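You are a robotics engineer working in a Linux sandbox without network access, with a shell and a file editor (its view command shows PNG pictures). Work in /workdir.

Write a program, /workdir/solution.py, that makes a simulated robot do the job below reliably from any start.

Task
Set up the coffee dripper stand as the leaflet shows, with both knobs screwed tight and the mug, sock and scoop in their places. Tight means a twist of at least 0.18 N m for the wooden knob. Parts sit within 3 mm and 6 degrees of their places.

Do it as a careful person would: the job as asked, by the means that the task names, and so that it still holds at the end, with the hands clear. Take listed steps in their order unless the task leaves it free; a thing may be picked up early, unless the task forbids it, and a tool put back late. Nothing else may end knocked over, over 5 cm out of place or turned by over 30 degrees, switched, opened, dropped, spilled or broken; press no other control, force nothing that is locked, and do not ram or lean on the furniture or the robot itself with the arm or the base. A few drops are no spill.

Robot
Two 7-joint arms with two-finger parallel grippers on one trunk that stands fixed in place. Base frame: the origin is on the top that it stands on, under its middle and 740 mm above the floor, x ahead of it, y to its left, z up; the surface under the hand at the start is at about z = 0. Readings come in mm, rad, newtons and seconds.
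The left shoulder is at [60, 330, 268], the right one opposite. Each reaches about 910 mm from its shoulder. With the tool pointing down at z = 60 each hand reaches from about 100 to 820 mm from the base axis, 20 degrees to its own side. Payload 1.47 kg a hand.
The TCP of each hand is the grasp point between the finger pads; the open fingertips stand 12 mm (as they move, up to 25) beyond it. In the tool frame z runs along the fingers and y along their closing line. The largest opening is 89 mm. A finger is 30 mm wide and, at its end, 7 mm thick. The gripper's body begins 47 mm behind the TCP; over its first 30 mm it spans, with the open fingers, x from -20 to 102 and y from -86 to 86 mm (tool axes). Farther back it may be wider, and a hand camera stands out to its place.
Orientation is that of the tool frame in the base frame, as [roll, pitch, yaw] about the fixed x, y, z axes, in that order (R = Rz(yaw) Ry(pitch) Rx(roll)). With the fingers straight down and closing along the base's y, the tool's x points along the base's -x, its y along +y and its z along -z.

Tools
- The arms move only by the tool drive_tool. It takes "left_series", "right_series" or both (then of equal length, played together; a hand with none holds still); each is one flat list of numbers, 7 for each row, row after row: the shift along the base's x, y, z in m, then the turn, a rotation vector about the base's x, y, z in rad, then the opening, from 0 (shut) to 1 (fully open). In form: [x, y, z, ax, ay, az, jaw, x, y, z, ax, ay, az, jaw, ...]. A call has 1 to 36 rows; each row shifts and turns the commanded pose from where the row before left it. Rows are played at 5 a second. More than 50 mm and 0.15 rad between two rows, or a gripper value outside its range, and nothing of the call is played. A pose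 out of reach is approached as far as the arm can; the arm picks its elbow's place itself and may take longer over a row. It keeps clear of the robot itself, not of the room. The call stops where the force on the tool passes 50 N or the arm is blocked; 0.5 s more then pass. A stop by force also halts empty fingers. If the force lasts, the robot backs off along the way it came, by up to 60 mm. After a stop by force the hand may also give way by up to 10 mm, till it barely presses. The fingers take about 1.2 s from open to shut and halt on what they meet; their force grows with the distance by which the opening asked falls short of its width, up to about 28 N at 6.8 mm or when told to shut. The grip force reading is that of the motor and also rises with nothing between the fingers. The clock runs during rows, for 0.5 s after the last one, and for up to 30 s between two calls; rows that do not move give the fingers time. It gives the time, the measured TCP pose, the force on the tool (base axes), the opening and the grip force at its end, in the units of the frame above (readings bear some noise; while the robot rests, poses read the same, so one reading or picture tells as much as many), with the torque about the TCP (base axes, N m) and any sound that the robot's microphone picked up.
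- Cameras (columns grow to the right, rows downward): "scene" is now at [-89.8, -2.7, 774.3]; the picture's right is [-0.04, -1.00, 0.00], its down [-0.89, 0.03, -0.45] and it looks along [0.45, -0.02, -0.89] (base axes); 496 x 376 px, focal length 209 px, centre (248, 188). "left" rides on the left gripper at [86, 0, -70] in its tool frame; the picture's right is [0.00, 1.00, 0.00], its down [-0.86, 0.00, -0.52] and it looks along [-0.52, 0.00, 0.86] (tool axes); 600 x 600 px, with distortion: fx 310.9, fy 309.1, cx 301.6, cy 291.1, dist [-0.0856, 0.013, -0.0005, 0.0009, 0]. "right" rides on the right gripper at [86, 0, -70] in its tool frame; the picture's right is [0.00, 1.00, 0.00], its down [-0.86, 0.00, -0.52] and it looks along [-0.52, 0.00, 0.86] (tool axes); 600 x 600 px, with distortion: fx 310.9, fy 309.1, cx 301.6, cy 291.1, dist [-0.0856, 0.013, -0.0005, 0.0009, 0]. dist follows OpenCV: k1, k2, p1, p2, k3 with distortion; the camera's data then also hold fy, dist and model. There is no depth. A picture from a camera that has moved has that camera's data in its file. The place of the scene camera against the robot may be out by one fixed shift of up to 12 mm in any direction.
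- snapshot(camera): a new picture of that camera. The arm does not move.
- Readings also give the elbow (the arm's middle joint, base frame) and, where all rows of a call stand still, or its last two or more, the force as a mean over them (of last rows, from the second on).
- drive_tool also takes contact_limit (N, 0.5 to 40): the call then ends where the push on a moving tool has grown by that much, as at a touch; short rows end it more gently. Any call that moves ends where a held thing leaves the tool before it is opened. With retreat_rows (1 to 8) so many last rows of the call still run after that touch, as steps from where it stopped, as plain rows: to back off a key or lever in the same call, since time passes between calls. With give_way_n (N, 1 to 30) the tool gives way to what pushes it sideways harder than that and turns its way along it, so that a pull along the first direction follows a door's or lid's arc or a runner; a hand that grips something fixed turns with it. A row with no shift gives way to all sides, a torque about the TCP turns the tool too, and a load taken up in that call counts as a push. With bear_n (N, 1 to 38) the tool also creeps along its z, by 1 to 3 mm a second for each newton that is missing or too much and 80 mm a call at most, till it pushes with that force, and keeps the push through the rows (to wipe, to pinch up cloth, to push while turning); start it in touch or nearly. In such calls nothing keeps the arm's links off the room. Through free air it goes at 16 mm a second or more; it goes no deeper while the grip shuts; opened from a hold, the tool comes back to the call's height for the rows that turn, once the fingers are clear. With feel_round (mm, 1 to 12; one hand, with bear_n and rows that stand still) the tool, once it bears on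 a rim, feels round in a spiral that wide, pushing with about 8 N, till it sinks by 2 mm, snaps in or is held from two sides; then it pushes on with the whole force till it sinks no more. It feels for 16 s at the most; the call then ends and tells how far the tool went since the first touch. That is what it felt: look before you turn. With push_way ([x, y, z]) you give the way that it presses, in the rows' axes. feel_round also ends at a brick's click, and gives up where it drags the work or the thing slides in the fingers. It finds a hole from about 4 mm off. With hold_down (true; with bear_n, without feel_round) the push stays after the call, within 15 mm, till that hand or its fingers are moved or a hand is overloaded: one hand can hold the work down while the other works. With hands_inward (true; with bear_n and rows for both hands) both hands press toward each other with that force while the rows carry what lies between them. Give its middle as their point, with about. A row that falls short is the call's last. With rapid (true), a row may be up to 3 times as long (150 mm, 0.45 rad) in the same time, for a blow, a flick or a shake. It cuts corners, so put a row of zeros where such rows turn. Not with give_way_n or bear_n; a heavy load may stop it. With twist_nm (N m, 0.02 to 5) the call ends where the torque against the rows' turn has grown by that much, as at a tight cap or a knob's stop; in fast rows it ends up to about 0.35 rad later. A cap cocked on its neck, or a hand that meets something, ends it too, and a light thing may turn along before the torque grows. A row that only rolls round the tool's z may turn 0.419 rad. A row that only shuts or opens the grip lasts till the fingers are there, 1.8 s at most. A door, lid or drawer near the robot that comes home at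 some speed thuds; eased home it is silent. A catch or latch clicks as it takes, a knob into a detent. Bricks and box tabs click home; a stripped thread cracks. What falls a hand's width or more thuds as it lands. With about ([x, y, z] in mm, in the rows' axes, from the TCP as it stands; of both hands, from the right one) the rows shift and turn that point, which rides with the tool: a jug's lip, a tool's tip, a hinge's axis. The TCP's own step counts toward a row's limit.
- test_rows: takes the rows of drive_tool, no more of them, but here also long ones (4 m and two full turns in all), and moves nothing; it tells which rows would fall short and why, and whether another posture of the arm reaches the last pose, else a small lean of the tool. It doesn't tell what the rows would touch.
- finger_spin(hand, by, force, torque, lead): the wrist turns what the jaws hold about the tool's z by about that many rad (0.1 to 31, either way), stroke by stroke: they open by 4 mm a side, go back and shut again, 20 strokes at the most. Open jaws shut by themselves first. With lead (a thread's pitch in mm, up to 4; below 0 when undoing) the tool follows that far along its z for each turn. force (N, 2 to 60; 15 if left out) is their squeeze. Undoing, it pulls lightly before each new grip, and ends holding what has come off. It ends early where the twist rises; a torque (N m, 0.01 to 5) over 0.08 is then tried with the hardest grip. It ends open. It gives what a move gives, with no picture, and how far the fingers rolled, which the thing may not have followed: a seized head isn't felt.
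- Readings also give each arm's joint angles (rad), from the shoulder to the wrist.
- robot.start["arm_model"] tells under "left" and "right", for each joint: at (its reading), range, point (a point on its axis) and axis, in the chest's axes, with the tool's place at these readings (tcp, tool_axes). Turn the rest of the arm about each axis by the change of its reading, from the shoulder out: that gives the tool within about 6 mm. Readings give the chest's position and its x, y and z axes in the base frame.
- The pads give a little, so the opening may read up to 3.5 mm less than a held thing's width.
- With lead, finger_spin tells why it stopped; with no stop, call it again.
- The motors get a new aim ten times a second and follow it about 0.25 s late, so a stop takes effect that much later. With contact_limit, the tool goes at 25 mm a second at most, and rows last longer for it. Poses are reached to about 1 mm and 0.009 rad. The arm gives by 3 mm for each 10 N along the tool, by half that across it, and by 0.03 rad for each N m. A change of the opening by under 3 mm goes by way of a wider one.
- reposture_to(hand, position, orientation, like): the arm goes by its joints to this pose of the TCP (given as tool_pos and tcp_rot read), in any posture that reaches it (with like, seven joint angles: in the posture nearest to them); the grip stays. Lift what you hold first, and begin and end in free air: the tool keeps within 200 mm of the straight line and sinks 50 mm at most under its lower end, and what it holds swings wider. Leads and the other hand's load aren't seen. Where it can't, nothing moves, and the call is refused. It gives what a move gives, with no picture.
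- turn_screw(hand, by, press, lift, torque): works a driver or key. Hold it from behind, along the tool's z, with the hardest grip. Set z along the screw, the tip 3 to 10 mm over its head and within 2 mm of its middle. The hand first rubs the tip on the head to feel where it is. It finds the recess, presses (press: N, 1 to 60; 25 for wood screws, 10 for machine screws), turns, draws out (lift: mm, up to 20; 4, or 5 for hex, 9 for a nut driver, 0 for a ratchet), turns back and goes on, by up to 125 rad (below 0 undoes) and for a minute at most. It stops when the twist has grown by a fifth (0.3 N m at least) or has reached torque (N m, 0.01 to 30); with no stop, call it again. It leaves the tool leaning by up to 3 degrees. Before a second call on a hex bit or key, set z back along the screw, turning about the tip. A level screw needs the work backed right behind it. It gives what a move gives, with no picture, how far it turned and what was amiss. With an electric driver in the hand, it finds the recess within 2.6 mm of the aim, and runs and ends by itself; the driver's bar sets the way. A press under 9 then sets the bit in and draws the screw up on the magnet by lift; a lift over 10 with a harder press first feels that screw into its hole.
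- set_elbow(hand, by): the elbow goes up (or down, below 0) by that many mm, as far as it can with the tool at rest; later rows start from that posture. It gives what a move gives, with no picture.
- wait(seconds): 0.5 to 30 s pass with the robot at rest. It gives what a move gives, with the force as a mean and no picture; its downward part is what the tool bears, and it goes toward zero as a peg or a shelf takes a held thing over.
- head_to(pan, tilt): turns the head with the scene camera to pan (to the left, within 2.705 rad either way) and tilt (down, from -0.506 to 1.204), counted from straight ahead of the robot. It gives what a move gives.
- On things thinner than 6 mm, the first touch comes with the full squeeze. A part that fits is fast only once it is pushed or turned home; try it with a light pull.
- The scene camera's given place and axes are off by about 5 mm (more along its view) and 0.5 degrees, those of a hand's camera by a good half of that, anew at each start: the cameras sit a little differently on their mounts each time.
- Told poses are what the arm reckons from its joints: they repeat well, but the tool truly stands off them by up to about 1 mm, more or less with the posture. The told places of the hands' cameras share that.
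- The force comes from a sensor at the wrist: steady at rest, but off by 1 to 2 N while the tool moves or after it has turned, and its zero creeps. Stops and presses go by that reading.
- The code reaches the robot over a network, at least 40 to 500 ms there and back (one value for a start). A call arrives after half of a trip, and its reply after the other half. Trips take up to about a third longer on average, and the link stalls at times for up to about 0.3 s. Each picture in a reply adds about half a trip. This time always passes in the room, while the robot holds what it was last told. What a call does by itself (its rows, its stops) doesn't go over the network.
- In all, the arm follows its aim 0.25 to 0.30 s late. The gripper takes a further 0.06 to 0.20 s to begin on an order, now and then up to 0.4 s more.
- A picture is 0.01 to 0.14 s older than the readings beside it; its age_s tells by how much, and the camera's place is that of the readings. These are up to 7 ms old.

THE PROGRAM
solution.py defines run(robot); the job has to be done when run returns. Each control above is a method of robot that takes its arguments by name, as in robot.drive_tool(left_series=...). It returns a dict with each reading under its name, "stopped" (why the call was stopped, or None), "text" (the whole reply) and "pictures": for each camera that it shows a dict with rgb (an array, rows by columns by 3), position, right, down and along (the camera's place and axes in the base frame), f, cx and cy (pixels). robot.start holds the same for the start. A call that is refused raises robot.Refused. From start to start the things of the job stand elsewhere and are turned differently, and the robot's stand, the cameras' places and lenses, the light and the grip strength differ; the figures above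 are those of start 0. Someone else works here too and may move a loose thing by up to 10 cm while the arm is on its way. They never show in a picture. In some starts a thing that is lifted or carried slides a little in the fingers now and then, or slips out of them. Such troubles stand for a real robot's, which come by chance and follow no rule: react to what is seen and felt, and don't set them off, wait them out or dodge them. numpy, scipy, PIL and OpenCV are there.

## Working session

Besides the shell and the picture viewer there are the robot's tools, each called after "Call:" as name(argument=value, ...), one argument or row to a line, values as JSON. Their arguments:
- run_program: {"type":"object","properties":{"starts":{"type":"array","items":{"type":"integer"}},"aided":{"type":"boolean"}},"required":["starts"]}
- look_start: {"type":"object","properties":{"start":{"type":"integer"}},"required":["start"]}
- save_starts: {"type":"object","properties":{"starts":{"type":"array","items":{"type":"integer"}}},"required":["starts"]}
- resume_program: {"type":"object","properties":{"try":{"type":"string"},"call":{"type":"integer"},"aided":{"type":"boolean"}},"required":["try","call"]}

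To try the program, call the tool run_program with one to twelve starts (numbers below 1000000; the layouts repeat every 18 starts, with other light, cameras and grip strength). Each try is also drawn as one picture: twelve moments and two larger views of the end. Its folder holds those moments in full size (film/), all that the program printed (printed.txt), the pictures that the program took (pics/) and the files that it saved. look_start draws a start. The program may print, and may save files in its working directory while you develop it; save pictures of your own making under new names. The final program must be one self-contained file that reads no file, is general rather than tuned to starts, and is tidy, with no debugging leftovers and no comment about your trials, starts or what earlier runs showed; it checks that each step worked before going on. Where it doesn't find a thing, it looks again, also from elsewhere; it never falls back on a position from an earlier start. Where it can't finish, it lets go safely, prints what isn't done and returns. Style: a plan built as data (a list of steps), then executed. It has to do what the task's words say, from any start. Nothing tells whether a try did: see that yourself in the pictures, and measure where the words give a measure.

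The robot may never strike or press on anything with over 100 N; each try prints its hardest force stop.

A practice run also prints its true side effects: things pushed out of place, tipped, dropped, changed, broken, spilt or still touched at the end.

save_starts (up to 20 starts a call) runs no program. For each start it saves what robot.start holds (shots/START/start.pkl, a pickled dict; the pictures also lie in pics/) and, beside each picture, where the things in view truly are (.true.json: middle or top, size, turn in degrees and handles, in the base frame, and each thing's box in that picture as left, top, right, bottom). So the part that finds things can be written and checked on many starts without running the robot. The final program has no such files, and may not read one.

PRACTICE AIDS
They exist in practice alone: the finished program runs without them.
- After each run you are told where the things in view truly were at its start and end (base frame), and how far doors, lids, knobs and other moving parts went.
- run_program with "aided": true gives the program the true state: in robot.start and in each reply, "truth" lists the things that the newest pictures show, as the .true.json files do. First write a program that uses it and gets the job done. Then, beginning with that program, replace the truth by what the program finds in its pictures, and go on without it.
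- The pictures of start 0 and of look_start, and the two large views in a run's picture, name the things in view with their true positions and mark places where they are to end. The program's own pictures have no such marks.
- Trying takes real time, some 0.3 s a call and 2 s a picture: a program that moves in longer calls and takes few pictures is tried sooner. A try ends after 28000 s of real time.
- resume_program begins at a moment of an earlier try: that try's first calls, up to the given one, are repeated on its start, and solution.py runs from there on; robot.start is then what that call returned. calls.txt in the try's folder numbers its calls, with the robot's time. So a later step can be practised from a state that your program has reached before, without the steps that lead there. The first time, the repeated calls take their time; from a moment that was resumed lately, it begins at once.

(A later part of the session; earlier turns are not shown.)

```bash
cd /workdir; cat src/80_work.py
```

```text
# ---------------------------------------------------------------------------------------------------------- the job

@dataclass(eq=False)
class Step:
    """One step of the leaflet. Steps of the same stage may be taken in either order.

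    seat is the part's pose in the base's frame, and depth how far it goes into or over its supports. When it is lowered
    it has to touch down between the heights in `lands`. It is then pressed home with `press` N, or screwed down to a
    `twist` of so many N m. If it has a front, it may be put in up to `askew` degrees off and be turned in its seat.
    """
    stage: int
    title: str
    part: str
    seat: np.ndarray
    depth: float
    supports: tuple = ()
    lands: tuple = (-3.5, 2.5)
    press: float = 0.0
    twist: float = 0.0
    askew: int = 0


POST_FOOT = BASE_HEIGHT - TENON
TOP_LEVEL = POST_FOOT + SHOULDER_HEIGHT + TOP_HEIGHT
STUD_LEFT = STUD_TIP - SHOULDER_HEIGHT - TOP_HEIGHT

PLAN = [
    Step(1, "mug into the recess", "mug", shift(0, POST_Y, 18) @ turn(2, 241), 4, askew=60),
    Step(2, "left post into its socket", "post A", shift(-POST_X, POST_Y, POST_FOOT), TENON, press=15),
    Step(2, "right post into its socket", "post B", shift(POST_X, POST_Y, POST_FOOT), TENON, press=15),
    Step(3, "top over the studs", "top", shift(0, POST_Y, TOP_LEVEL - TOP_HEIGHT), STUD_LEFT + TOP_HEIGHT,
         supports=("post A", "post B")),
    Step(4, "left knob screwed tight", "knob A", shift(-POST_X, POST_Y, TOP_LEVEL), STUD_LEFT, supports=("post A",),
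         lands=(3.5, 7.0), twist=0.18),
    Step(4, "right knob screwed tight", "knob B", shift(POST_X, POST_Y, TOP_LEVEL), STUD_LEFT, supports=("post B",),
         lands=(3.5, 7.0), twist=0.18),
    Step(5, "sock into the top", "sock", shift(0, POST_Y, TOP_LEVEL), 80, supports=("top",), lands=(-4.5, 4), askew=45),
    Step(6, "scoop into its hole", "scoop", shift(*SCOOP_HOLE, 6), 16, lands=(-4.5, 5), askew=180),
]
SEATS = {step.part: step.seat for step in PLAN}

ATTEMPTS = 14
TOUCH, JAMMED = 4.0, 12.0
NUDGES = [(0, 0), (1.1, 0), (-1.1, 0), (0, 1.1), (0, -1.1)]
FINE_ANGLE, ALLOWED_ANGLE = 3.0, 5.5
ENOUGH_SIDES = 5
PITCH, SNUG, SPARE_TWIST = 1.0, 0.1, 0.12
FULL_STROKE, SHORT_STROKE = -200.0, -60.0
QUICK, GENTLE = 16.0, 1.7


class Hands:
    """Takes hold of things, puts them down and turns them. Keeps a list of tool poses at which that went wrong."""

    def __init__(self, body, eyes):
        self.body, self.eyes, self.world = body, eyes, body.world
        self.shunned = []

    def planner(self, thing):
        return Planner(self.world, thing, self.shunned)

    @contextmanager
    def trying(self, hand, tool):
        try:
            yield
        except Trouble:
            self.shunned.append((hand, tool))
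            raise

    def take_stance(self, thing, hand, grasp, place, stroke=()):
        """Brings a hand before a place, or over it if it is loaded, with the other arm clear of all that follows."""
        planner = self.planner(thing)
        place.lift = planner.free_lift(place.pose) if thing.seat is None else LIFTS[0]
        if not thing.holder:
            self.body.set_opening(hand, min(self.body.jaw[hand] * FULL_OPENING, grasp.opening))
        for stance in itertools.islice(planner.stances(hand, grasp, place), 3):
            needed = [stance.backed, stance.lifted, stance.gripping, *planner.free_way(hand, grasp, stance, stroke)]
            with suppress(Blocked):
                self.body.reach(hand, stance.lifted if thing.holder else stance.backed, needed)
                self.world.booked[hand] = needed
                return
        raise Blocked(f"the {hand} arm cannot get there with the {thing.name}")

    @contextmanager
    def fingers_round(self, thing, hand, grasp, stroke=()):
        """Brings the open fingers round a thing, if it is still there; unless they end holding it, they draw back."""
        body, planned = self.body, thing.pose
        with self.trying(hand, planned @ grasp.pose):
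            self.take_stance(thing, hand, grasp, Place(planned), stroke)
        body.set_opening(hand, grasp.opening)
        if not self.eyes.is_still_at(thing, planned, hand, 8):
            raise Trouble(f"the {thing.name} is not where it was")
        planned, tool = thing.pose, thing.pose @ grasp.pose
        body.glide(hand, tool @ shift(z=-40))
        body.settle(hand, tool @ shift(z=-40), 0.8)
        try:
            if body.glide(hand, tool, contact_limit=TOUCH):
                body.glide(hand, self.world.tool[hand] @ shift(z=-1.5))
            if thing.seat is None and not self.eyes.is_still_at(thing, planned, hand, 5):
                raise Trouble(f"the {thing.name} is not where it was")
            with self.trying(hand, tool):
                if gap(self.world.tool[hand], tool)[0] > 4.5:
                    raise Trouble(f"the fingers met something on their way to the {thing.name}")
                yield
        finally:
            if not thing.holder:
                self.let_go(hand, grasp)

    def grip(self, thing, hand, grasp):
        self.body.set_opening(hand, 0)
        if abs(self.world.opening[hand] - grasp.width) > 4.5:
            raise Trouble(f"the fingers did not close on the {thing.name} as they should")

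    def let_go(self, hand, grasp):
        load = self.world.load_of(hand)
        if load:
            load.holder = None
        self.body.set_opening(hand, grasp.opening)
        self.body.glide(hand, self.world.tool[hand] @ shift(z=-APPROACH), step=10)
        self.world.booked[hand] = []

    def pick(self, thing, leg):
        with self.fingers_round(thing, leg.hand, leg.grasp):
            self.grip(thing, leg.hand, leg.grasp)
            in_tool = inverse(self.world.tool[leg.hand]) @ thing.pose
            thing.holder, thing.in_tool = leg.hand, shift(y=-apply(in_tool, leg.grasp.pose[:3, 3])[1]) @ in_tool
        self.body.glide(leg.hand, raised(self.world.tool[leg.hand], leg.start.lift), step=10)

    def bring_over(self, thing, leg, stroke=()):
        self.take_stance(thing, leg.hand, replace(leg.grasp, pose=inverse(thing.in_tool)), leg.end, stroke)

    def set_down(self, thing, leg):
        """Lays a held thing on a free spot of the table."""
        tool = leg.end.pose @ inverse(thing.in_tool)
        with self.trying(leg.hand, tool):
            self.bring_over(thing, leg)
        self.body.glide(leg.hand, raised(tool, -15), step=4, contact_limit=TOUCH)
        thing.pose = leg.end.pose
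        self.let_go(leg.hand, leg.grasp)

    def put_away(self, thing):
        """Gets a thing out of the hand: onto a free spot if there is a way to one, or else straight down."""
        hand, planner = thing.holder, self.planner(thing)
        leg = planner.first_leg(planner.resting_places(final=True))
        with suppress(Trouble):
            if leg:
                self.set_down(thing, leg)
        if thing.holder:
            lowest = apply(thing.pose, thing.shape.corners)[:, 2].min()
            self.body.glide(hand, raised(self.world.tool[hand], -lowest - 5), step=4, contact_limit=TOUCH)
            self.let_go(hand, planner.grasps[0])

    def lower(self, step, hand, tool):
        """Lowers a held part until it touches, trying a little to each side if it stands on a rim; says if it is in."""
        body = self.body
        for nudge in NUDGES:
            start = shift(*nudge, step.depth + 4) @ tool
            body.glide(hand, start)
            body.settle(hand, start)
            touched = body.glide(hand, raised(start, -step.depth - 8), step=4, contact_limit=TOUCH)
            if touched and step.press and self.world.tool[hand][2, 3] - tool[2, 3] < step.depth - 5:
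                body.play(hand, [np.zeros(6)] * 6, bear_n=step.press, push_way=[0, 0, -1])
                return True
            height = self.world.tool[hand][2, 3] - tool[2, 3]
            if not touched or height < step.lands[1]:
                return touched and height > step.lands[0]
            body.glide(hand, start, step=8)
        return False

    def free_tools(self, thing, hand, grasp, stroke):
        """The tool's poses for as much of a thing's stroke as the arm is free to make from where it is."""
        tools = [pose @ inverse(thing.pose) @ self.world.tool[hand] for pose in stroke]
        mover = Mover(self.world, hand, grasp.opening, thing, seating=True)
        return tools[:len(mover.free_way(self.world.joints[hand], tools))]

    def adjust(self, thing, target):
        """Without lifting a thing, shifts it to a pose and turns it toward that pose as far as one stroke gets."""
        before = thing.pose
        angle = heading((inverse(target) @ before)[:3, 0])
        stroke = shifting(before, target @ turn(2, angle)) + turning(target @ turn(2, angle), -angle)
        hand, grasp = self.planner(thing).turning_key(stroke)
        with self.fingers_round(thing, hand, grasp, stroke):
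            self.grip(thing, hand, grasp)
            in_tool = inverse(self.world.tool[hand]) @ thing.pose
            tools = self.free_tools(thing, hand, grasp, [thing.pose @ inverse(before) @ pose for pose in stroke])
            jammed = self.body.glide(hand, *tools, step=6, contact_limit=JAMMED)
            self.world.put(thing, self.world.tool[hand] @ in_tool)
            if jammed or len(tools) < 2:
                raise Trouble(f"the {thing.name} cannot be moved that way")

    def screw_down(self, step, thing):
        """Turns a knob stroke by stroke until it is snug, then tightens it to well over the twist that is asked."""
        body, world, spare = self.body, self.world, SPARE_TWIST
        hand, grasp = self.planner(thing).turning_key(turning(thing.pose, FULL_STROKE))

        def stroke(most, pace, twist):
            """Grips, turns, lets loose and goes back; tells whether the knob resisted with that twist."""
            poses, start = turning(thing.pose, most), heading(world.tool[hand][:3, 0])
            arc, unloaded = most * len(self.free_tools(thing, hand, grasp, poses)) / len(poses), body.twist(hand)
            if arc > -30:
                raise Trouble(f"the {hand} arm has no room to turn the {thing.name}")
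            self.grip(thing, hand, grasp)
            resisted = body.roll(hand, arc, pace, twist_nm=twist + max(unloaded - body.twist(hand), 0))
            turned = wrap(heading(world.tool[hand][:3, 0]) - start - arc / 2) + arc / 2
            body.set_opening(hand, grasp.opening)
            world.put(thing, raised(thing.pose, max(PITCH * turned / 360, step.seat[2, 3] - thing.seat[2, 3])))
            body.roll(hand, -turned, QUICK)
            body.settle(hand, thing.pose @ grasp.pose, 0.8)
            return resisted

        with self.fingers_round(thing, hand, grasp, turning(thing.pose, FULL_STROKE)):
            for _ in range(40):
                if stroke(FULL_STROKE, QUICK, SNUG):
                    if stroke(SHORT_STROKE, GENTLE, step.twist + spare):
                        return
                    spare = max(0.7 * spare, 0.02)
            raise Trouble(f"the {thing.name} does not get tight")


class Worker:
    """Carries out the steps of the plan and keeps count of those that are done."""

    def __init__(self, robot):
        self.world = World()
        self.body = Body(robot, self.world)
        self.eyes = Eyes(self.body)
        self.hands = Hands(self.body, self.eyes)
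        self.done, self.tight = set(), set()
        self.tolerance = dict.fromkeys(PLAN, FINE_ANGLE)

    def persist(self, title, action):
        """Repeats an action, whatever went wrong in it, until it says that nothing is left to do."""
        for _ in range(ATTEMPTS):
            self.world.booked = {hand: [] for hand in HANDS}
            try:
                if action():
                    return
            except Lost:
                raise
            except Trouble as trouble:
                print(f"{title}: {trouble}; trying again")
        raise Trouble(f"{title}: out of attempts")

    def get_bearings(self):
        self.eyes.survey(self.eyes.find_room(), [thing for thing in self.world.things if thing.shape is not LEAFLET])
        self.persist("measuring the base", self.eyes.calibrate)

    def elbow_room(self, base_pose):
        """From how many sides a hand could get at the last part of the finished stand, with the base in some pose."""
        with self.world.supposing():
            for step in PLAN:
                self.world[step.part].seat = step.seat
            self.world.put(self.world["base"], base_pose)
            return Planner(self.world, self.world[PLAN[-1].part]).open_sides()

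    def roomier_place(self, base):
        """A pose to slide the base to, if the hands would be too cramped where it lies."""
        best, most = None, self.elbow_room(base.pose) + 1
        for pose in self.hands.planner(base).slide_ends()[:120] if most < ENOUGH_SIDES else ():
            sides = self.elbow_room(pose)
            if sides > most:
                best, most = pose, sides
            if most > ENOUGH_SIDES:
                break
        return best

    def make_room(self):
        """Slides the base, while it is still empty, to where the hands will get at all of its seats."""
        base = self.world["base"]
        for _ in range(4):
            target = self.roomier_place(base)
            if target is None:
                break
            with suppress(Trouble):
                self.hands.adjust(base, target)
            self.persist("looking at the base", lambda: self.eyes.inspect(base))

    def goal(self, step):
        """Where the part belongs: its seat on the base, following its supports as they truly stand."""
        base = self.world["base"].pose
        if not step.supports:
            return base @ step.seat
        if any(self.world[name].seat is None for name in step.supports):
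            raise Lost(f"what is to carry the {step.part} is no longer in its place")
        due = np.array([(*SEATS[name][:2, 3], TOP_LEVEL) for name in step.supports])
        true = np.array([apply(self.world[name].seat @ inverse(SEATS[name]), point) for name, point in zip(step.supports, due)])
        return base @ shift(*(true - due).mean(0)[:2]) @ step.seat @ turn(2, heading(true[-1] - true[0]))

    def misfit(self, step):
        """How a part stands off its goal: sideways and upward in mm, tilted and turned in degrees."""
        off = inverse(self.goal(step)) @ self.world[step.part].pose
        return norm(off[:2, 3]), off[2, 3], tilt_of(off), heading(off[:3, 0])

    def sits(self, step):
        sideways, upward, tilt, _ = self.misfit(step)
        return sideways < 4.5 and upward < step.lands[1] + 0.7 and tilt < 7.5

    def stands_true(self, step):
        """Whether a part that can lean or turn in its seat is upright and faces the right way."""
        return not step.askew or np.abs(self.misfit(step)[2:]).max() <= self.tolerance[step]

    def next_leg(self, step, thing):
        """The first carry on the best way of a thing to the seat of a step, or None."""
        goal, planner = self.goal(step), self.hands.planner(thing)
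        twins = [turn(2, yaw) for yaw in range(0, 360, 30)] if thing.shape.spins else thing.shape.twins
        places = [Place(goal @ twin, final=True) for twin in twins]
        places += [Place(goal @ turn(2, yaw), True, LEG_COST + abs(yaw) / 60)
                   for yaw in range(-step.askew, step.askew + 1, 15) if yaw]
        leg = planner.first_leg(places)
        if leg is None or leg.cost > 3.5 * LEG_COST:
            leg = planner.first_leg(places + planner.resting_places())
        return leg

    def easiest_order(self, steps):
        """Orders the steps of a stage, and shares out its like parts, so that the arms have the least trouble."""
        parts, options = [self.world[step.part] for step in steps], []
        if len(steps) < 2 or any(part.seat is not None for part in parts):
            return steps
        for part in parts:
            self.persist(f"looking at the {part.name}", lambda: self.eyes.inspect(part))
        for order, shares in itertools.product(itertools.permutations(steps), itertools.permutations(parts)):
            cost = 0.0
            with self.world.supposing():
                for step, part in zip(order, shares):
                    leg = self.next_leg(step, part)
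                    cost += leg.cost if leg else 100
                    part.pose = self.goal(step)
            options.append((cost, order, shares))
        _, order, shares = min(options, key=lambda option: option[0])
        for step, part in zip(order, shares):
            part.name = step.part
        return order

    def carry_out(self, step):
        if step not in self.done:
            self.persist(step.title, lambda: self.advance(step))

    def advance(self, step):
        """Does the next thing that a step needs, and tells whether the step is done by that."""
        thing = self.world[step.part]
        try:
            if thing.seat is None:
                self.carry(step, thing)
            elif step.twist and thing not in self.tight:
                self.hands.screw_down(step, thing)
                self.tight.add(thing)
            elif not self.stands_true(step):
                if abs(self.misfit(step)[3]) < 10:
                    self.tolerance[step] = min(self.tolerance[step] + 0.7, ALLOWED_ANGLE)
                self.hands.adjust(thing, self.goal(step))
        finally:
            if thing.seat is not None and thing.pose is not None:
                self.check(step, [] if step.askew else [self.eyes.picture(hand) for hand in HANDS])
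        return step in self.done

    def carry(self, step, thing):
        if not thing.holder:
            self.eyes.inspect(thing)
        leg = self.next_leg(step, thing)
        if leg is None:
            if thing.holder:
                self.hands.put_away(thing)
            raise Trouble(f"no way was found to carry the {thing.name}")
        if not thing.holder:
            self.hands.pick(thing, leg)
        if leg.end.final:
            self.fit_in(step, thing, leg)
        else:
            self.hands.set_down(thing, leg)

    def fit_in(self, step, thing, leg):
        """Measures a held part over its seat and puts it in; it is let go only once it is felt and seen to sit."""
        world, body, eyes, hands, hand = self.world, self.body, self.eyes, self.hands, leg.hand
        twin = inverse(self.goal(step)) @ leg.end.pose
        with hands.trying(hand, leg.end.pose @ inverse(thing.in_tool)):
            hands.bring_over(thing, leg, turning(leg.end.pose, SHORT_STROKE) if step.twist else ())
            if not eyes.measure_load(thing, apply(self.goal(step), (0, 0, step.depth * (thing.shape is not SOCK)))):
                raise Trouble(f"the {thing.name} cannot be made out in the hand")
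        tool = self.goal(step) @ twin @ inverse(thing.in_tool)
        distance, angle = gap(world.tool[hand], raised(tool, leg.end.lift))
        if distance > 8 or angle > 6:
            raise Trouble(f"the {thing.name} has shifted in the fingers")
        body.glide(hand, raised(tool, leg.end.lift))
        with hands.trying(hand, tool):
            if not (hands.lower(step, hand, tool) and eyes.sees_load(thing) and self.sits(step)):
                body.glide(hand, raised(world.tool[hand], tool[2, 3] + leg.end.lift - world.tool[hand][2, 3]), step=8)
                raise Trouble(f"the {thing.name} did not go in")
        if step.twist:
            tools = hands.free_tools(thing, hand, leg.grasp, turning(thing.pose, SHORT_STROKE))
            body.glide(hand, *[raised(pose, -0.07 * count) for count, pose in enumerate(tools)], twist_nm=SNUG)
        thing.seat = inverse(world["base"].pose) @ thing.pose
        hands.let_go(hand, leg.grasp)

    def measure_seated(self, step, views):
        """Measures the stand and a part in it; a part with a front is tried in all the ways that it might face."""
        thing = self.world[step.part]
        self.eyes.measure_frame(views)
        yaws = [6, -6, *range(15, 360, 30)] if step.askew else []
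        return self.eyes.measure_on_stand(thing, views, [thing.pose @ turn(2, yaw) for yaw in yaws])

    def check(self, step, views):
        """Judges a seated part by some views, and by closer ones if there is any doubt, and records the verdict."""
        world, eyes, thing = self.world, self.eyes, self.world[step.part]
        self.done.discard(step)
        expected, support = thing.seat, self.measure_seated(step, views) if views else Support(0, 0)
        if not (support.confirms and self.sits(step) and self.stands_true(step)) or (
                thing in self.tight and self.misfit(step)[1] > 1.5):
            world.put(thing, world["base"].pose @ expected)
            views = eyes.look_round(landmarks_of(thing), FROM_ABOVE if step.askew else FROM_THE_SIDE, [thing], 2)
            support = self.measure_seated(step, views or [eyes.picture(hand) for hand in HANDS])
        if support.denies and eyes.is_gone(thing, views):
            self.tight.discard(thing)
            eyes.find_again(thing, views)
            raise Trouble(f"the {thing.name} did not stay in its place")
        if support.confirms and not self.sits(step) and not step.twist:
            thing.seat = None
            raise Trouble(f"the {thing.name} does not sit well")
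        _, upward, tilt, yaw = self.misfit(step)
        if upward > 2:
            self.tight.discard(thing)
        if self.stands_true(step) and (thing in self.tight or not step.twist):
            self.done.add(step)
            self.tolerance[step] = ALLOWED_ANGLE
        if tilt < FINE_ANGLE or not step.askew:
            world.put(thing, self.goal(step) @ shift(z=max(upward, 0) * bool(step.twist)) @ turn(2, yaw))

    def review(self):
        """Looks the whole stand over from several sides; tells whether every step still holds."""
        parts = [self.world[step.part] for step in PLAN]
        views = self.eyes.look_round(np.concatenate([landmarks_of(part)[:4] for part in parts]), FROM_AFAR, parts, 3)
        for step in PLAN:
            try:
                self.check(step, views)
            except Trouble as trouble:
                print(f"{step.title}: {trouble}")
        return len(self.done) == len(PLAN)

    def stand_back(self):
        """Puts down whatever is held and draws both arms away from the stand."""
        self.world.booked = {hand: [] for hand in HANDS}
        for thing in self.world.things:
            with suppress(Trouble):
                if thing.holder:
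                    self.hands.put_away(thing)
        base = self.world["base"]
        for hand in HANDS if base.pose is not None else ():
            with suppress(Trouble):
                self.body.park(hand, lambda joints: -min(norm(tool_pose(hand, joints)[:2, 3] - base.centre[:2]), 350) / 100)


def run(robot):
    worker = Worker(robot)
    try:
        worker.get_bearings()
        worker.make_room()
        for _ in range(3):
            for _, steps in itertools.groupby(PLAN, key=lambda step: step.stage):
                for step in worker.easiest_order(list(steps)):
                    worker.carry_out(step)
            if worker.review():
                break
    except Trouble as trouble:
        print(f"Giving up: {trouble}")
    finally:
        worker.stand_back()
    undone = [step.title for step in PLAN if step not in worker.done]
    print("Not done: " + "; ".join(undone) if undone else "The dripper stand is set up.")
```

```bash
cd /workdir; cat dev/logged.py dev/r_full.py dev/calls.py; cat dev/data.py
```

```text
import pickle, time, traceback, sys
np.set_printoptions(precision=2, suppress=True, linewidth=170)
LOG, BELIEF, CALLS = [], {}, [0]
def belief(body):
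    w = body.world
    return dict(table=w.table, mounts={k: v.copy() for k, v in EYES[0].mounts.items()} if EYES else None, jaw=dict(body.jaw),
                things={t.name: (t.pose, t.holder, t.in_tool, t.seat) for t in w.things})
EYES = []
_eyes_init = Eyes.__init__
def _init(self, body): _eyes_init(self, body); EYES[:] = [self]
Eyes.__init__ = _init
_call = Body.call
def _counted(self, control, **arguments):
    f, names = sys._getframe(1), []
    while f and len(names) < 12: names.append(f.f_code.co_name); f = f.f_back
    BELIEF[CALLS[0]] = dict(belief(self), next=(control, arguments), stack=names, state={k: v for k, v in self.readings.items() if k not in ("pictures", "arm_model", "truth")})
    CALLS[0] += 1
    reply = _call(self, control, **arguments)
    for line in reply["text"].split("\n"):
        if any(word in line for word in ("leant", "sound", "heard", "thud", "left the")): print("   !!", CALLS[0], control, line[:150])
    if control == "snapshot":
        camera = arguments["camera"]
        pic = dict(reply["pictures"][camera]); pic["rgb"] = cv2.imencode(".png", np.asarray(pic["rgb"]))[1]
        LOG.append(dict(BELIEF[CALLS[0] - 1], call=CALLS[0], cam=camera, pic=pic, truth=reply.get("truth"), tag=''))
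    return reply
Body.call = _counted
def save_log(): pickle.dump(LOG, open('log.pkl', 'wb')); pickle.dump(BELIEF, open('belief.pkl', 'wb'))
def show(w):
    print('  ', '; '.join('%s %s' % (t.name, None if t.pose is None else '%s %.0f %.0f' % (t.centre.round(), heading(t.pose[:3, 0]), tilt_of(t.pose))) for t in w.things))
def restore(robot, b, call=0):
    w = World(); w.table = b['table']; CALLS[0] = call
    for t in w.things: t.pose, t.holder, t.in_tool, t.seat = b['things'][t.name]
    robot.start = {**b['state'], **robot.start}
    body = Body(robot, w); eyes = Eyes(body); eyes.mounts.update(b['mounts'])
    body.jaw = b.get('jaw') or {h: 0.0 if w.load_of(h) else w.opening[h] / FULL_OPENING for h in HANDS}
    return w, body, eyes
TRACE = open('trace.txt', 'w'); WK = []
def tr(*a): print('%4d %4.0f' % (CALLS[0], WK[0].body.readings['clock']), *a, file=TRACE, flush=True)
def spy(cls, name, before=None, after=None):
    old = getattr(cls, name)
    def new(self, *a, **k):
        if before: before(self, *a, **k)
        t = time.process_time()
        try: r = old(self, *a, **k)
        except Trouble as e:
            if name in ('advance', 'calibrate', 'review', 'adjust'): tr('  TROUBLE', e)
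            raise
        if after: after(self, r, time.process_time() - t, *a, **k)
        return r
    setattr(cls, name, new)
def stepof(thing): return next((s for s in PLAN if s.part == thing.name), None)
def mis(thing):
    try: return np.round(WK[0].misfit(stepof(thing)), 1)
    except Exception: return ''
KIND = {'dripper base': BASE, 'dripper post': POST, 'dripper top': TOP, 'enamel mug': MUG, 'cotton coffee sock': SOCK, 'coffee scoop': SCOOP, 'wooden knob': KNOB}
def truth_of(thing):
    items = [t for l in LOG[-3:][::-1] for t in l['truth'] or [] if KIND.get(t['name']) is thing.shape]
    if not items or thing.pose is None: return ''
    t = min(items, key=lambda t: round(norm(np.array(t['centre']) - thing.centre) / 15))
    return 'belief %s %.0f/%.0f true %s %.0f/%.0f' % (thing.centre.round(1), heading(thing.pose[:3, 0]), tilt_of(thing.pose), t['centre'], t['yaw'], t['tilt'])
def sup(s): return '%.2f/%d' % (s.share, s.count)
spy(Worker, '__init__', after=lambda s, r, t, *a: WK.append(s))
spy(Worker, 'advance', before=lambda s, st: tr('==', st.title))
spy(Worker, 'review', before=lambda s: tr('== review'))
spy(Worker, 'next_leg', after=lambda s, r, t, st, th: tr('  leg', th.name, r and (r.hand, r.end.final, round(r.cost, 1)), 'cpu %.0f' % t))
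spy(Worker, 'check', after=lambda s, r, t, st, v: tr('  checked', st.part, st in s.done, mis(s.world[st.part])))
spy(Eyes, 'measure_on_stand', after=lambda s, r, t, th, v, *a: tr('   on stand', th.name, len(v), sup(r), mis(th), truth_of(th)))
spy(Eyes, 'measure_loose', after=lambda s, r, t, th, v, *a: tr('   loose', th.name, len(v), sup(r), truth_of(th)))
spy(Eyes, 'is_still_at', after=lambda s, r, t, th, p, *a: tr('   still', th.name, r, np.round(gap(th.pose, p), 1), truth_of(th)))
spy(Eyes, 'find_again', before=lambda s, th, *a: tr('   FIND AGAIN', th.name))
spy(Hands, 'lower', after=lambda s, r, t, st, h, tool: tr('   lower', r, difference(tool, s.world.tool[h])[:3].round(1)))
spy(Hands, 'grip', after=lambda s, r, t, th, h, g: th.seat is None and tr('   grip', h, s.world.opening[h], g.width))
spy(Hands, 'adjust', before=lambda s, th, a: tr('   adjust', th.name, np.round(gap(th.pose, a), 1)))
spy(Body, 'roll', after=lambda s, r, t, h, a, p, **f: f and tr('    roll %.0f pace %.0f' % (a, p), f, r, 'o', s.world.opening[h], 'T', s.readings[h + '_torque'][2], 'yaw %.0f' % heading(s.world.tool[h][:3, 0])))
spy(Body, 'travel', after=lambda s, r, t, o: t > 6 and tr('   slow travel', r, 'cpu %.0f' % t))
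def verdict():
    """Errors against the true base, from the newest truth."""
    seen = {}
    for l in LOG[-12:]:
        for t in l['truth'] or []: seen[t['name'], round(t['centre'][0] / 40), round(t['centre'][1] / 40)] = t
    bases = [t for t in seen.values() if t['name'] == 'dripper base']
    if not bases: return
    B = on_table(*bases[-1]['centre'][:2], bases[-1]['yaw']); out = []
    for st in PLAN:
        th = WK[0].world[st.part]; c = apply(B @ st.seat, th.shape.centre)
        items = [t for t in seen.values() if KIND.get(t['name']) is th.shape]
        if not items: out.append(st.part + ' ?'); continue
        t = min(items, key=lambda t: norm(t['centre'] - c))
        out.append('%s %s t%.0f' % (st.part, np.int_(np.round(t['centre'] - c)), t['tilt']) + (' y%.0f' % wrap(t['yaw'] - heading((B @ st.seat)[:3, 0])) if st.askew else ''))
    print('VERDICT', '; '.join(out)); tr('VERDICT', '; '.join(out))
real_run = run
def run(robot):
    try: real_run(robot)
    except Exception: traceback.print_exc()
    print('cpu %.0f pics %d' % (time.process_time(), len(LOG))); verdict(); save_log()
from data import *
def calls(run,a,b,names=()):
    B=beliefs(run); L={l['call']:l for l in pickle.load(open(f'/workdir/runs/{run}/log.pkl','rb'))}
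    for k in range(a,b+1):
        if k not in B: break
        c,arg=B[k-1]['next']; s=B[k]['state']; h=arg.get('hand') or arg.get('camera') or ('left' if 'left_series' in arg else 'right')
        if c=='snapshot':
            print(k,'snap',h,'; '.join('%s %s y%.0f t%.0f'%(t['name'].split()[-1],np.int_(t['centre']),t['yaw'],t['tilt']) for t in L[k]['truth'] or [] if any(n in t['name'] for n in names))); continue
        if h not in HANDS: print(k,c); continue
        rows=np.reshape(arg.get(h+'_series',[0]*7),(-1,7))
        print(k,c[:5],h[0],B[k-1]['stack'][1 if c!='drive_tool' else 2],B[k-1]['stack'][3],len(rows),(rows.sum(0)[:3]*1000).round(1),{x:y for x,y in arg.items() if x in('contact_limit','twist_nm','bear_n')} or '','->',np.array(s[h+'_tool_pos']),'o',s[h+'_opening'],'F',np.array(s[h+'_force']),'STOP' if s.get('stopped') else '')
if __name__=='__main__': calls(sys.argv[1],int(sys.argv[2]),int(sys.argv[3]),sys.argv[4:])
import sys,glob,json; sys.path.insert(0,'/workdir/dev')
from viz import *
from lib import *
np.set_printoptions(precision=2,suppress=True,linewidth=170)
def truths(layout):
    T={}
    items=[t for c in ['scene','left','right'] for t in json.load(open(f'/workdir/shots/{layout}/pics/000_{c}.true.json'))['things']]
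    for f in glob.glob('/workdir/runs/0[01][09]_start*/log.pkl'):
        if int(f.split('start')[1].split('/')[0])%18==layout and f.split('/')[3][:3] in('009','010'):
            for l in pickle.load(open(f,'rb')): items+=l['truth'] or []
    for t in items: T[(t['name'],round(t['centre'][0]/8),round(t['centre'][1]/8))]=t
    out=[]
    for t in T.values():
        if not any(o['name']==t['name'] and norm(np.subtract(o['centre'],t['centre']))<5 for o in out): out.append(t)
    return out
if __name__=='__main__':
    A={l:truths(l) for l in range(18)}
    pickle.dump(A,open('/workdir/dev/truth.pkl','wb'))
    for l in A: print(l,len(A[l]),[(t['name'],t['centre'],t['yaw']) for t in A[l] if t['name'] in('leaflet','clay beaker','scoop block')])
TRUTH=pickle.load(open('/workdir/dev/truth.pkl','rb'))
class FakeRobot:
    def __init__(s,st): s.start=st
def world_at(state,w=None):
    w=w or World(); Body(FakeRobot(state),w); return w
def mounts(): return {c:np.zeros(6) for c in ('scene','left','right')}
def views_of(run,sel=None,M=None):
    M=M or mounts(); out=[]
    for i,l in enumerate(load(run)):
        if sel and not sel(i,l): continue
        out.append(View(l['cam'],l['pic'],world_at(l['state']),M[l['cam']]))
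    return out
PANS=sorted([f.split('/')[3] for f in glob.glob('/workdir/runs/009_*/log.pkl')+glob.glob('/workdir/runs/010_*/log.pkl')])
def layout(r): return int(r.split('start')[1])%18
NAMES={'dripper base':BASE,'dripper post':POST,'dripper top':TOP,'enamel mug':MUG,'cotton coffee sock':SOCK,'coffee scoop':SCOOP,'wooden knob':KNOB,'scoop block':BLOCK,'leaflet':LEAFLET,'clay beaker':BEAKER}
def true_poses(t):
    """candidate poses for a truth entry"""
    s=NAMES[t['name']]; c=np.array(t['centre']); yaw=t['yaw']; tilt=t['tilt']
    if s is POST and tilt>45: Rs=[turn(2,yaw+90-heading(s.rests[0][:3,2]))@s.rests[0]]
    elif s is SCOOP and tilt>45: Rs=[turn(2,yaw)@turn(0,tilt)]
    elif s is SOCK and tilt>45:
        Rs=[turn(2,yaw-heading(r[:3,0]))@r for r in s.rests[:2]]
    else: Rs=[turn(2,yaw)]
    cen=s.centre if s is not LEAFLET else np.array([0,0,133.])
    return [make_pose(c-R[:3,:3]@cen,R[:3,:3]) for R in Rs]
def true_world(truth,table=None):
    w=World(); w.table=table
    for t in truth:
        s=NAMES[t['name']]; th=next((x for x in w.things if x.shape is s and x.pose is None),None)
        if th: th.pose=true_poses(t)[0]
    return w
def overlay(w,v,things,size=400,zoom=None,at=None,reach=3):
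    pts=[];
    for th in things:
        l,o,c=outline(w,v,th); pts.append(v.project(apply(v.pose_of(th),l)))
    allp=np.concatenate(pts)
    if not len(allp): return np.zeros((size,size,3),np.uint8)
    lo,hi=allp.min(0)-10,allp.max(0)+10; c=(lo+hi)/2 if at is None else v.project(np.array(at,float)); k=zoom or size/max(hi-lo)
    A=np.array([[k,0,size/2-k*c[0]],[0,k,size/2-k*c[1]]])
    g=np.clip(v.rgb*min(3,110/np.median(v.rgb)),0,255).astype(np.uint8)
    im=cv2.warpAffine(g,A,(size,size),flags=cv2.INTER_CUBIC)
    for p in allp: cv2.circle(im,tuple(((A@np.r_[p,1])*16).astype(int)),12,(0,255,0),-1,cv2.LINE_AA,4)
    return im
def logged_world(l):
    w=World(); w.table=l.get('table')
    for t in w.things:
        if 'things' in l: t.pose,t.holder,t.in_tool,t.seat=l['things'][t.name]
    return world_at(l['state'],w)
def logged_views(L,idx,M=None,table=None):
    M=M or mounts(); out=[]
    for i in idx:
        w=logged_world(L[i])
        if table is not None: w.table=table
        out.append(View(L[i]['cam'],L[i]['pic'],w,M[L[i]['cam']]))
    return out
class Mock:
    class Refused(Exception): pass
    def __init__(s,state,verbose=False):
        s.q={h:np.array(state[h+'_joint angles']) for h in HANDS}; s.o={h:state[h+'_opening'] for h in HANDS}; s.v=verbose; s.hops=[]; s.clock=0.; s.width={h:0. for h in HANDS}
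        s.start=s.reply()
    def reply(s):
        r={'stopped':None,'text':'','clock':s.clock}
        for h in HANDS:
            P=tool_pose(h,s.q[h]); r[h+'_tool_pos']=P[:3,3].tolist(); r[h+'_tcp_rot']=roll_pitch_yaw(P); r[h+'_joint angles']=s.q[h].tolist(); r[h+'_opening']=s.o[h]; r[h+'_force']=[0,0,0]; r[h+'_torque']=[0,0,0]
        return r
    def reposture_to(s,hand,position,orientation,like):
        if s.v: print('   hop',hand,s.q[hand],'->',np.array(like),np.round(position))
        s.hops.append((hand,s.q[hand],np.array(like),s.q[OTHER[hand]])); s.clock+=1.2+np.abs(s.q[hand]-like).max(); s.q[hand]=np.array(like); return s.reply()
    def drive_tool(s,**k):
        for h in HANDS:
            if h+'_series' in k:
                rows=np.reshape(k[h+'_series'],(-1,7)); P=tool_pose(h,s.q[h]); Ps=[]
                for r in rows: P=make_pose(P[:3,3]+r[:3]*1000,Rotation.from_rotvec(r[3:6]).as_matrix()@P[:3,:3]); Ps.append(P)
                q=follow(h,s.q[h],Ps+[P])
                assert q is not None,'cannot follow'
                s.q[h]=q[-1]; s.o[h]=max(rows[-1,6]*FULL_OPENING,s.width[h]); s.clock+=.2*len(rows)+.8
        return s.reply()
    def head_to(s,**k): return s.reply()
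def draw(w,eye,at,size=520,f=520,extra=()):
    """painter's render of the belief"""
    eye=np.array(eye,float); z=unit(np.array(at,float)-eye); x=unit(np.cross(z,Z if abs(z[2])<.98 else X)); y=np.cross(z,x)
    def pr(P): d=P-eye; return np.c_[d@x,d@y]/np.maximum(d@z,1)[:,None]*f+size/2
    im=np.full((size,size,3),235,np.uint8); items=[]
    col={'red wood':(170,80,30),'light wood':(215,170,110),'brass':(220,200,0),'clay':(160,90,80),'cloth':(225,215,170),'blue':(40,80,200),'paper':(250,250,220)}
    cv2.fillPoly(im,[pr(apply(w.table,square(1,0)*np.r_[TABLE_HALF,0])).astype(np.int32)],(150,150,150))
    for t in w.located(): items+=[(apply(t.pose,s.corners),col[c]) for s,c in zip(t.shape.solids,t.shape.colours)]
    for P,s in robot_bodies(w,'x'): items.append((apply(P,s.corners),(250,250,255) if np.allclose(P,np.eye(4)) else (70,70,80)))
    items+=list(extra)
    for P,c in sorted(items,key=lambda i:-norm(i[0].mean(0)-eye)):
        if ((P-eye)@z).min()<20: continue
        h=cv2.convexHull(pr(P).astype(np.int32)); cv2.fillPoly(im,[h],c); cv2.polylines(im,[h],True,(0,0,0),1)
    return im
```

```bash
cd /workdir; cat runs/018_start130/printed.txt | tail -40; grep -n "sock" runs/018_start130/trace.txt | head -80
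```

```text
sock into the top: the sock slipped out of the fingers; trying again
sock into the top: the fingers met something on their way to the sock; trying again
sock into the top: the fingers met something on their way to the sock; trying again
sock into the top: the fingers met something on their way to the sock; trying again
sock into the top: the left arm cannot get there with the sock; trying again
sock into the top: the fingers met something on their way to the sock; trying again
sock into the top: the fingers met something on their way to the sock; trying again
sock into the top: the fingers met something on their way to the sock; trying again
sock into the top: the left arm cannot get there with the sock; trying again
sock into the top: the left arm cannot get there with the sock; trying again
sock into the top: the fingers met something on their way to the sock; trying again
sock into the top: the fingers met something on their way to the sock; trying again
sock into the top: the left arm cannot get there with the sock; trying again
sock into the top: the left arm cannot get there with the sock; trying again
Giving up: sock into the top: out of attempts
Not done: sock into the top; scoop into its hole
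cpu 262 pics 121
VERDICT mug [0 1 0] t0 y0; post A [-1  0  0] t0; post B [1 0 0] t0; top [0 0 0] t0; knob A [-1  0  0] t0; knob B [1 0 0] t0; sock [-270 -371 -174] t72 y86; scoop [337  62 -52] t86 y153
7:  18   32    loose sock 5 0.96/145 belief [  98.2 -174.8   59. ] -35/10 true [97.0, -175.0, 53.0] -35/10
34:  72  161 == left post into its socket
45: 104  212 == right post into its socket
133: 397  791 == sock into the top
134: 399  796    loose sock 1 0.98/179 belief [  97.9 -174.9   53.9] -35/11 true [97.0, -175.0, 53.0] -35/10
135: 399  796   leg sock ('left', True, np.float64(4.5)) cpu 0
136: 405  808    still sock True [2.3 0.9] belief [  97.8 -173.8   52.5] -35/10 true [97.0, -175.0, 53.0] -35/10
137: 409  813    still sock True [0.4 0.8] belief [  98.  -174.    52.9] -35/10 true [97.0, -175.0, 53.0] -35/10
139: 412  818   TROUBLE the sock slipped out of the fingers
140: 412  818 == sock into the top
141: 415  824    loose sock 1 0.09/166 belief [  96.7 -173.5   15.7] 30/72 true [97.0, -175.0, 53.0] -35/10
142: 415  824    FIND AGAIN sock
143: 415  824    loose sock 1 0.93/189 belief [  57.8 -205.6   19.2] -40/70 true [59.0, -206.0, 15.0] -42/72
144: 417  829    loose sock 1 0.95/171 belief [  60.1 -206.5   16.7] -41/72 true [59.0, -206.0, 15.0] -42/72
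145: 417  829   leg sock ('left', True, np.float64(8.2)) cpu 0
146: 423  838    still sock True [3.3 2.2] belief [  56.9 -205.9   15.4] -43/72 true [59.0, -206.0, 15.0] -42/72
147: 430  845    still sock True [1.  0.3] belief [  57.8 -205.8   15.1] -42/72 true [59.0, -206.0, 15.0] -42/72
148: 431  848   TROUBLE the fingers met something on their way to the sock
149: 431  848 == sock into the top
150: 433  851    loose sock 1 0.85/196 belief [  56.7 -205.    19.3] -36/74 true [59.0, -206.0, 15.0] -42/72
151: 433  851   leg sock ('left', True, np.float64(9.1)) cpu 0
152: 440  863    still sock True [1.3 1.8] belief [  58.4 -205.5   17.5] -36/73 true [59.0, -206.0, 15.0] -42/72
153: 443  866    still sock True [0.5 0.2] belief [  58.3 -205.6   18. ] -36/73 true [59.0, -206.0, 15.0] -42/72
154: 444  868   TROUBLE the fingers met something on their way to the sock
155: 444  868 == sock into the top
156: 446  870    loose sock 1 0.90/184 belief [  58.5 -205.2   19.4] -37/73 true [59.0, -206.0, 15.0] -42/72
157: 446  870   leg sock ('left', True, np.float64(11.2)) cpu 2
158: 452  887    still sock True [4.8 3.1] belief [  57.5 -205.7   15.6] -43/72 true [59.0, -206.0, 15.0] -42/72
159: 456  891    still sock True [0.5 0.1] belief [  57.3 -205.7   15.2] -42/72 true [59.0, -206.0, 15.0] -42/72
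160: 457  893   TROUBLE the fingers met something on their way to the sock
161: 457  893 == sock into the top
162: 459  896    loose sock 1 0.93/202 belief [  55.3 -205.4   17.6] -43/72 true [59.0, -206.0, 15.0] -42/72
163: 459  896   leg sock ('left', True, np.float64(10.7)) cpu 2
164: 460  906   TROUBLE the left arm cannot get there with the sock
165: 460  906 == sock into the top
166: 462  910    loose sock 1 0.92/200 belief [  55.4 -205.5   17.8] -43/72 true [59.0, -206.0, 15.0] -42/72
167: 462  910   leg sock ('right', False, np.float64(10.4)) cpu 2
168: 467  918    still sock True [3.  0.7] belief [  54.9 -202.7   19.2] -45/72 true [59.0, -206.0, 15.0] -42/72
169: 472  923    still sock True [1.6 2.4] belief [  56.7 -203.1   17.2] -41/72 true [59.0, -206.0, 15.0] -42/72
170: 473  926   TROUBLE the fingers met something on their way to the sock
171: 473  926 == sock into the top
172: 475  928    loose sock 1 0.85/205 belief [  56.2 -202.7   17.4] -44/71 true [59.0, -206.0, 15.0] -42/72
173: 475  928   leg sock ('left', True, np.float64(11.4)) cpu 2
174: 483  945    still sock True [3.7 4.1] belief [  58.1 -205.7   18.3] -36/73 true [59.0, -206.0, 15.0] -42/72
175: 487  948    still sock True [0.5 0.6] belief [  58.5 -205.7   18.2] -36/73 true [59.0, -206.0, 15.0] -42/72
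176: 488  951   TROUBLE the fingers met something on their way to the sock
177: 488  951 == sock into the top
178: 490  953    loose sock 1 0.94/181 belief [  57.6 -205.5   19.6] -40/73 true [59.0, -206.0, 15.0] -42/72
179: 490  953   leg sock ('left', False, np.float64(10.7)) cpu 2
180: 492  957    still sock True [1.7 1.6] belief [  57.9 -205.8   18.7] -43/72 true [59.0, -206.0, 15.0] -42/72
181: 497  962    still sock True [0.9 1. ] belief [  58.8 -205.6   17.9] -41/73 true [59.0, -206.0, 15.0] -42/72
182: 498  965   TROUBLE the fingers met something on their way to the sock
183: 498  965 == sock into the top
184: 500  967    loose sock 1 0.92/196 belief [  55.9 -205.3   20.6] -45/72 true [59.0, -206.0, 15.0] -42/72
185: 500  967   leg sock ('left', True, np.float64(9.0)) cpu 0
186: 503  975   TROUBLE the left arm cannot get there with the sock
187: 503  975 == sock into the top
188: 505  979    loose sock 1 0.93/190 belief [  55.6 -205.5   20.8] -45/72 true [59.0, -206.0, 15.0] -42/72
189: 505  979   leg sock ('left', True, np.float64(12.0)) cpu 2
190: 508  990   TROUBLE the left arm cannot get there with the sock
191: 508  990 == sock into the top
192: 510  994    loose sock 1 0.93/193 belief [  55.9 -205.4   20.9] -44/72 true [59.0, -206.0, 15.0] -42/72
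193: 510  994   leg sock ('right', False, np.float64(12.1)) cpu 2
194: 515 1006    still sock True [3.6 0.9] belief [  56.1 -204.3   17. ] -44/72 true [59.0, -206.0, 15.0] -42/72
195: 519 1010    still sock True [1.8 0.6] belief [  57.7 -204.3   16.1] -42/72 true [59.0, -206.0, 15.0] -42/72
196: 520 1012   TROUBLE the fingers met something on their way to the sock
197: 520 1012 == sock into the top
198: 524 1021    loose sock 1 0.92/192 belief [  59.7 -203.5   20.8] -40/71 true [59.0, -206.0, 15.0] -42/72
199: 524 1021   leg sock ('right', False, np.float64(12.1)) cpu 2
200: 528 1033    still sock True [5.  2.4] belief [  55.9 -203.3   17.7] -36/72 true [59.0, -206.0, 15.0] -42/72
201: 531 1035    still sock True [0.4 0.6] belief [  56.1 -203.1   17.7] -36/72 true [59.0, -206.0, 15.0] -42/72
202: 532 1038   TROUBLE the fingers met something on their way to the sock
203: 532 1038 == sock into the top
204: 534 1040    loose sock 1 0.88/190 belief [  54.6 -203.3   20.8] -42/72 true [59.0, -206.0, 15.0] -42/72
205: 534 1040   leg sock ('left', True, np.float64(13.8)) cpu 2
206: 539 1057   TROUBLE the left arm cannot get there with the sock
207: 539 1057 == sock into the top
208: 542 1071    loose sock 1 0.88/173 belief [  60.9 -204.8   21.1] -39/73 true [59.0, -206.0, 15.0] -42/72
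209: 542 1071   leg sock ('left', True, np.float64(14.3)) cpu 2
210: 545 1086   TROUBLE the left arm cannot get there with the sock
```

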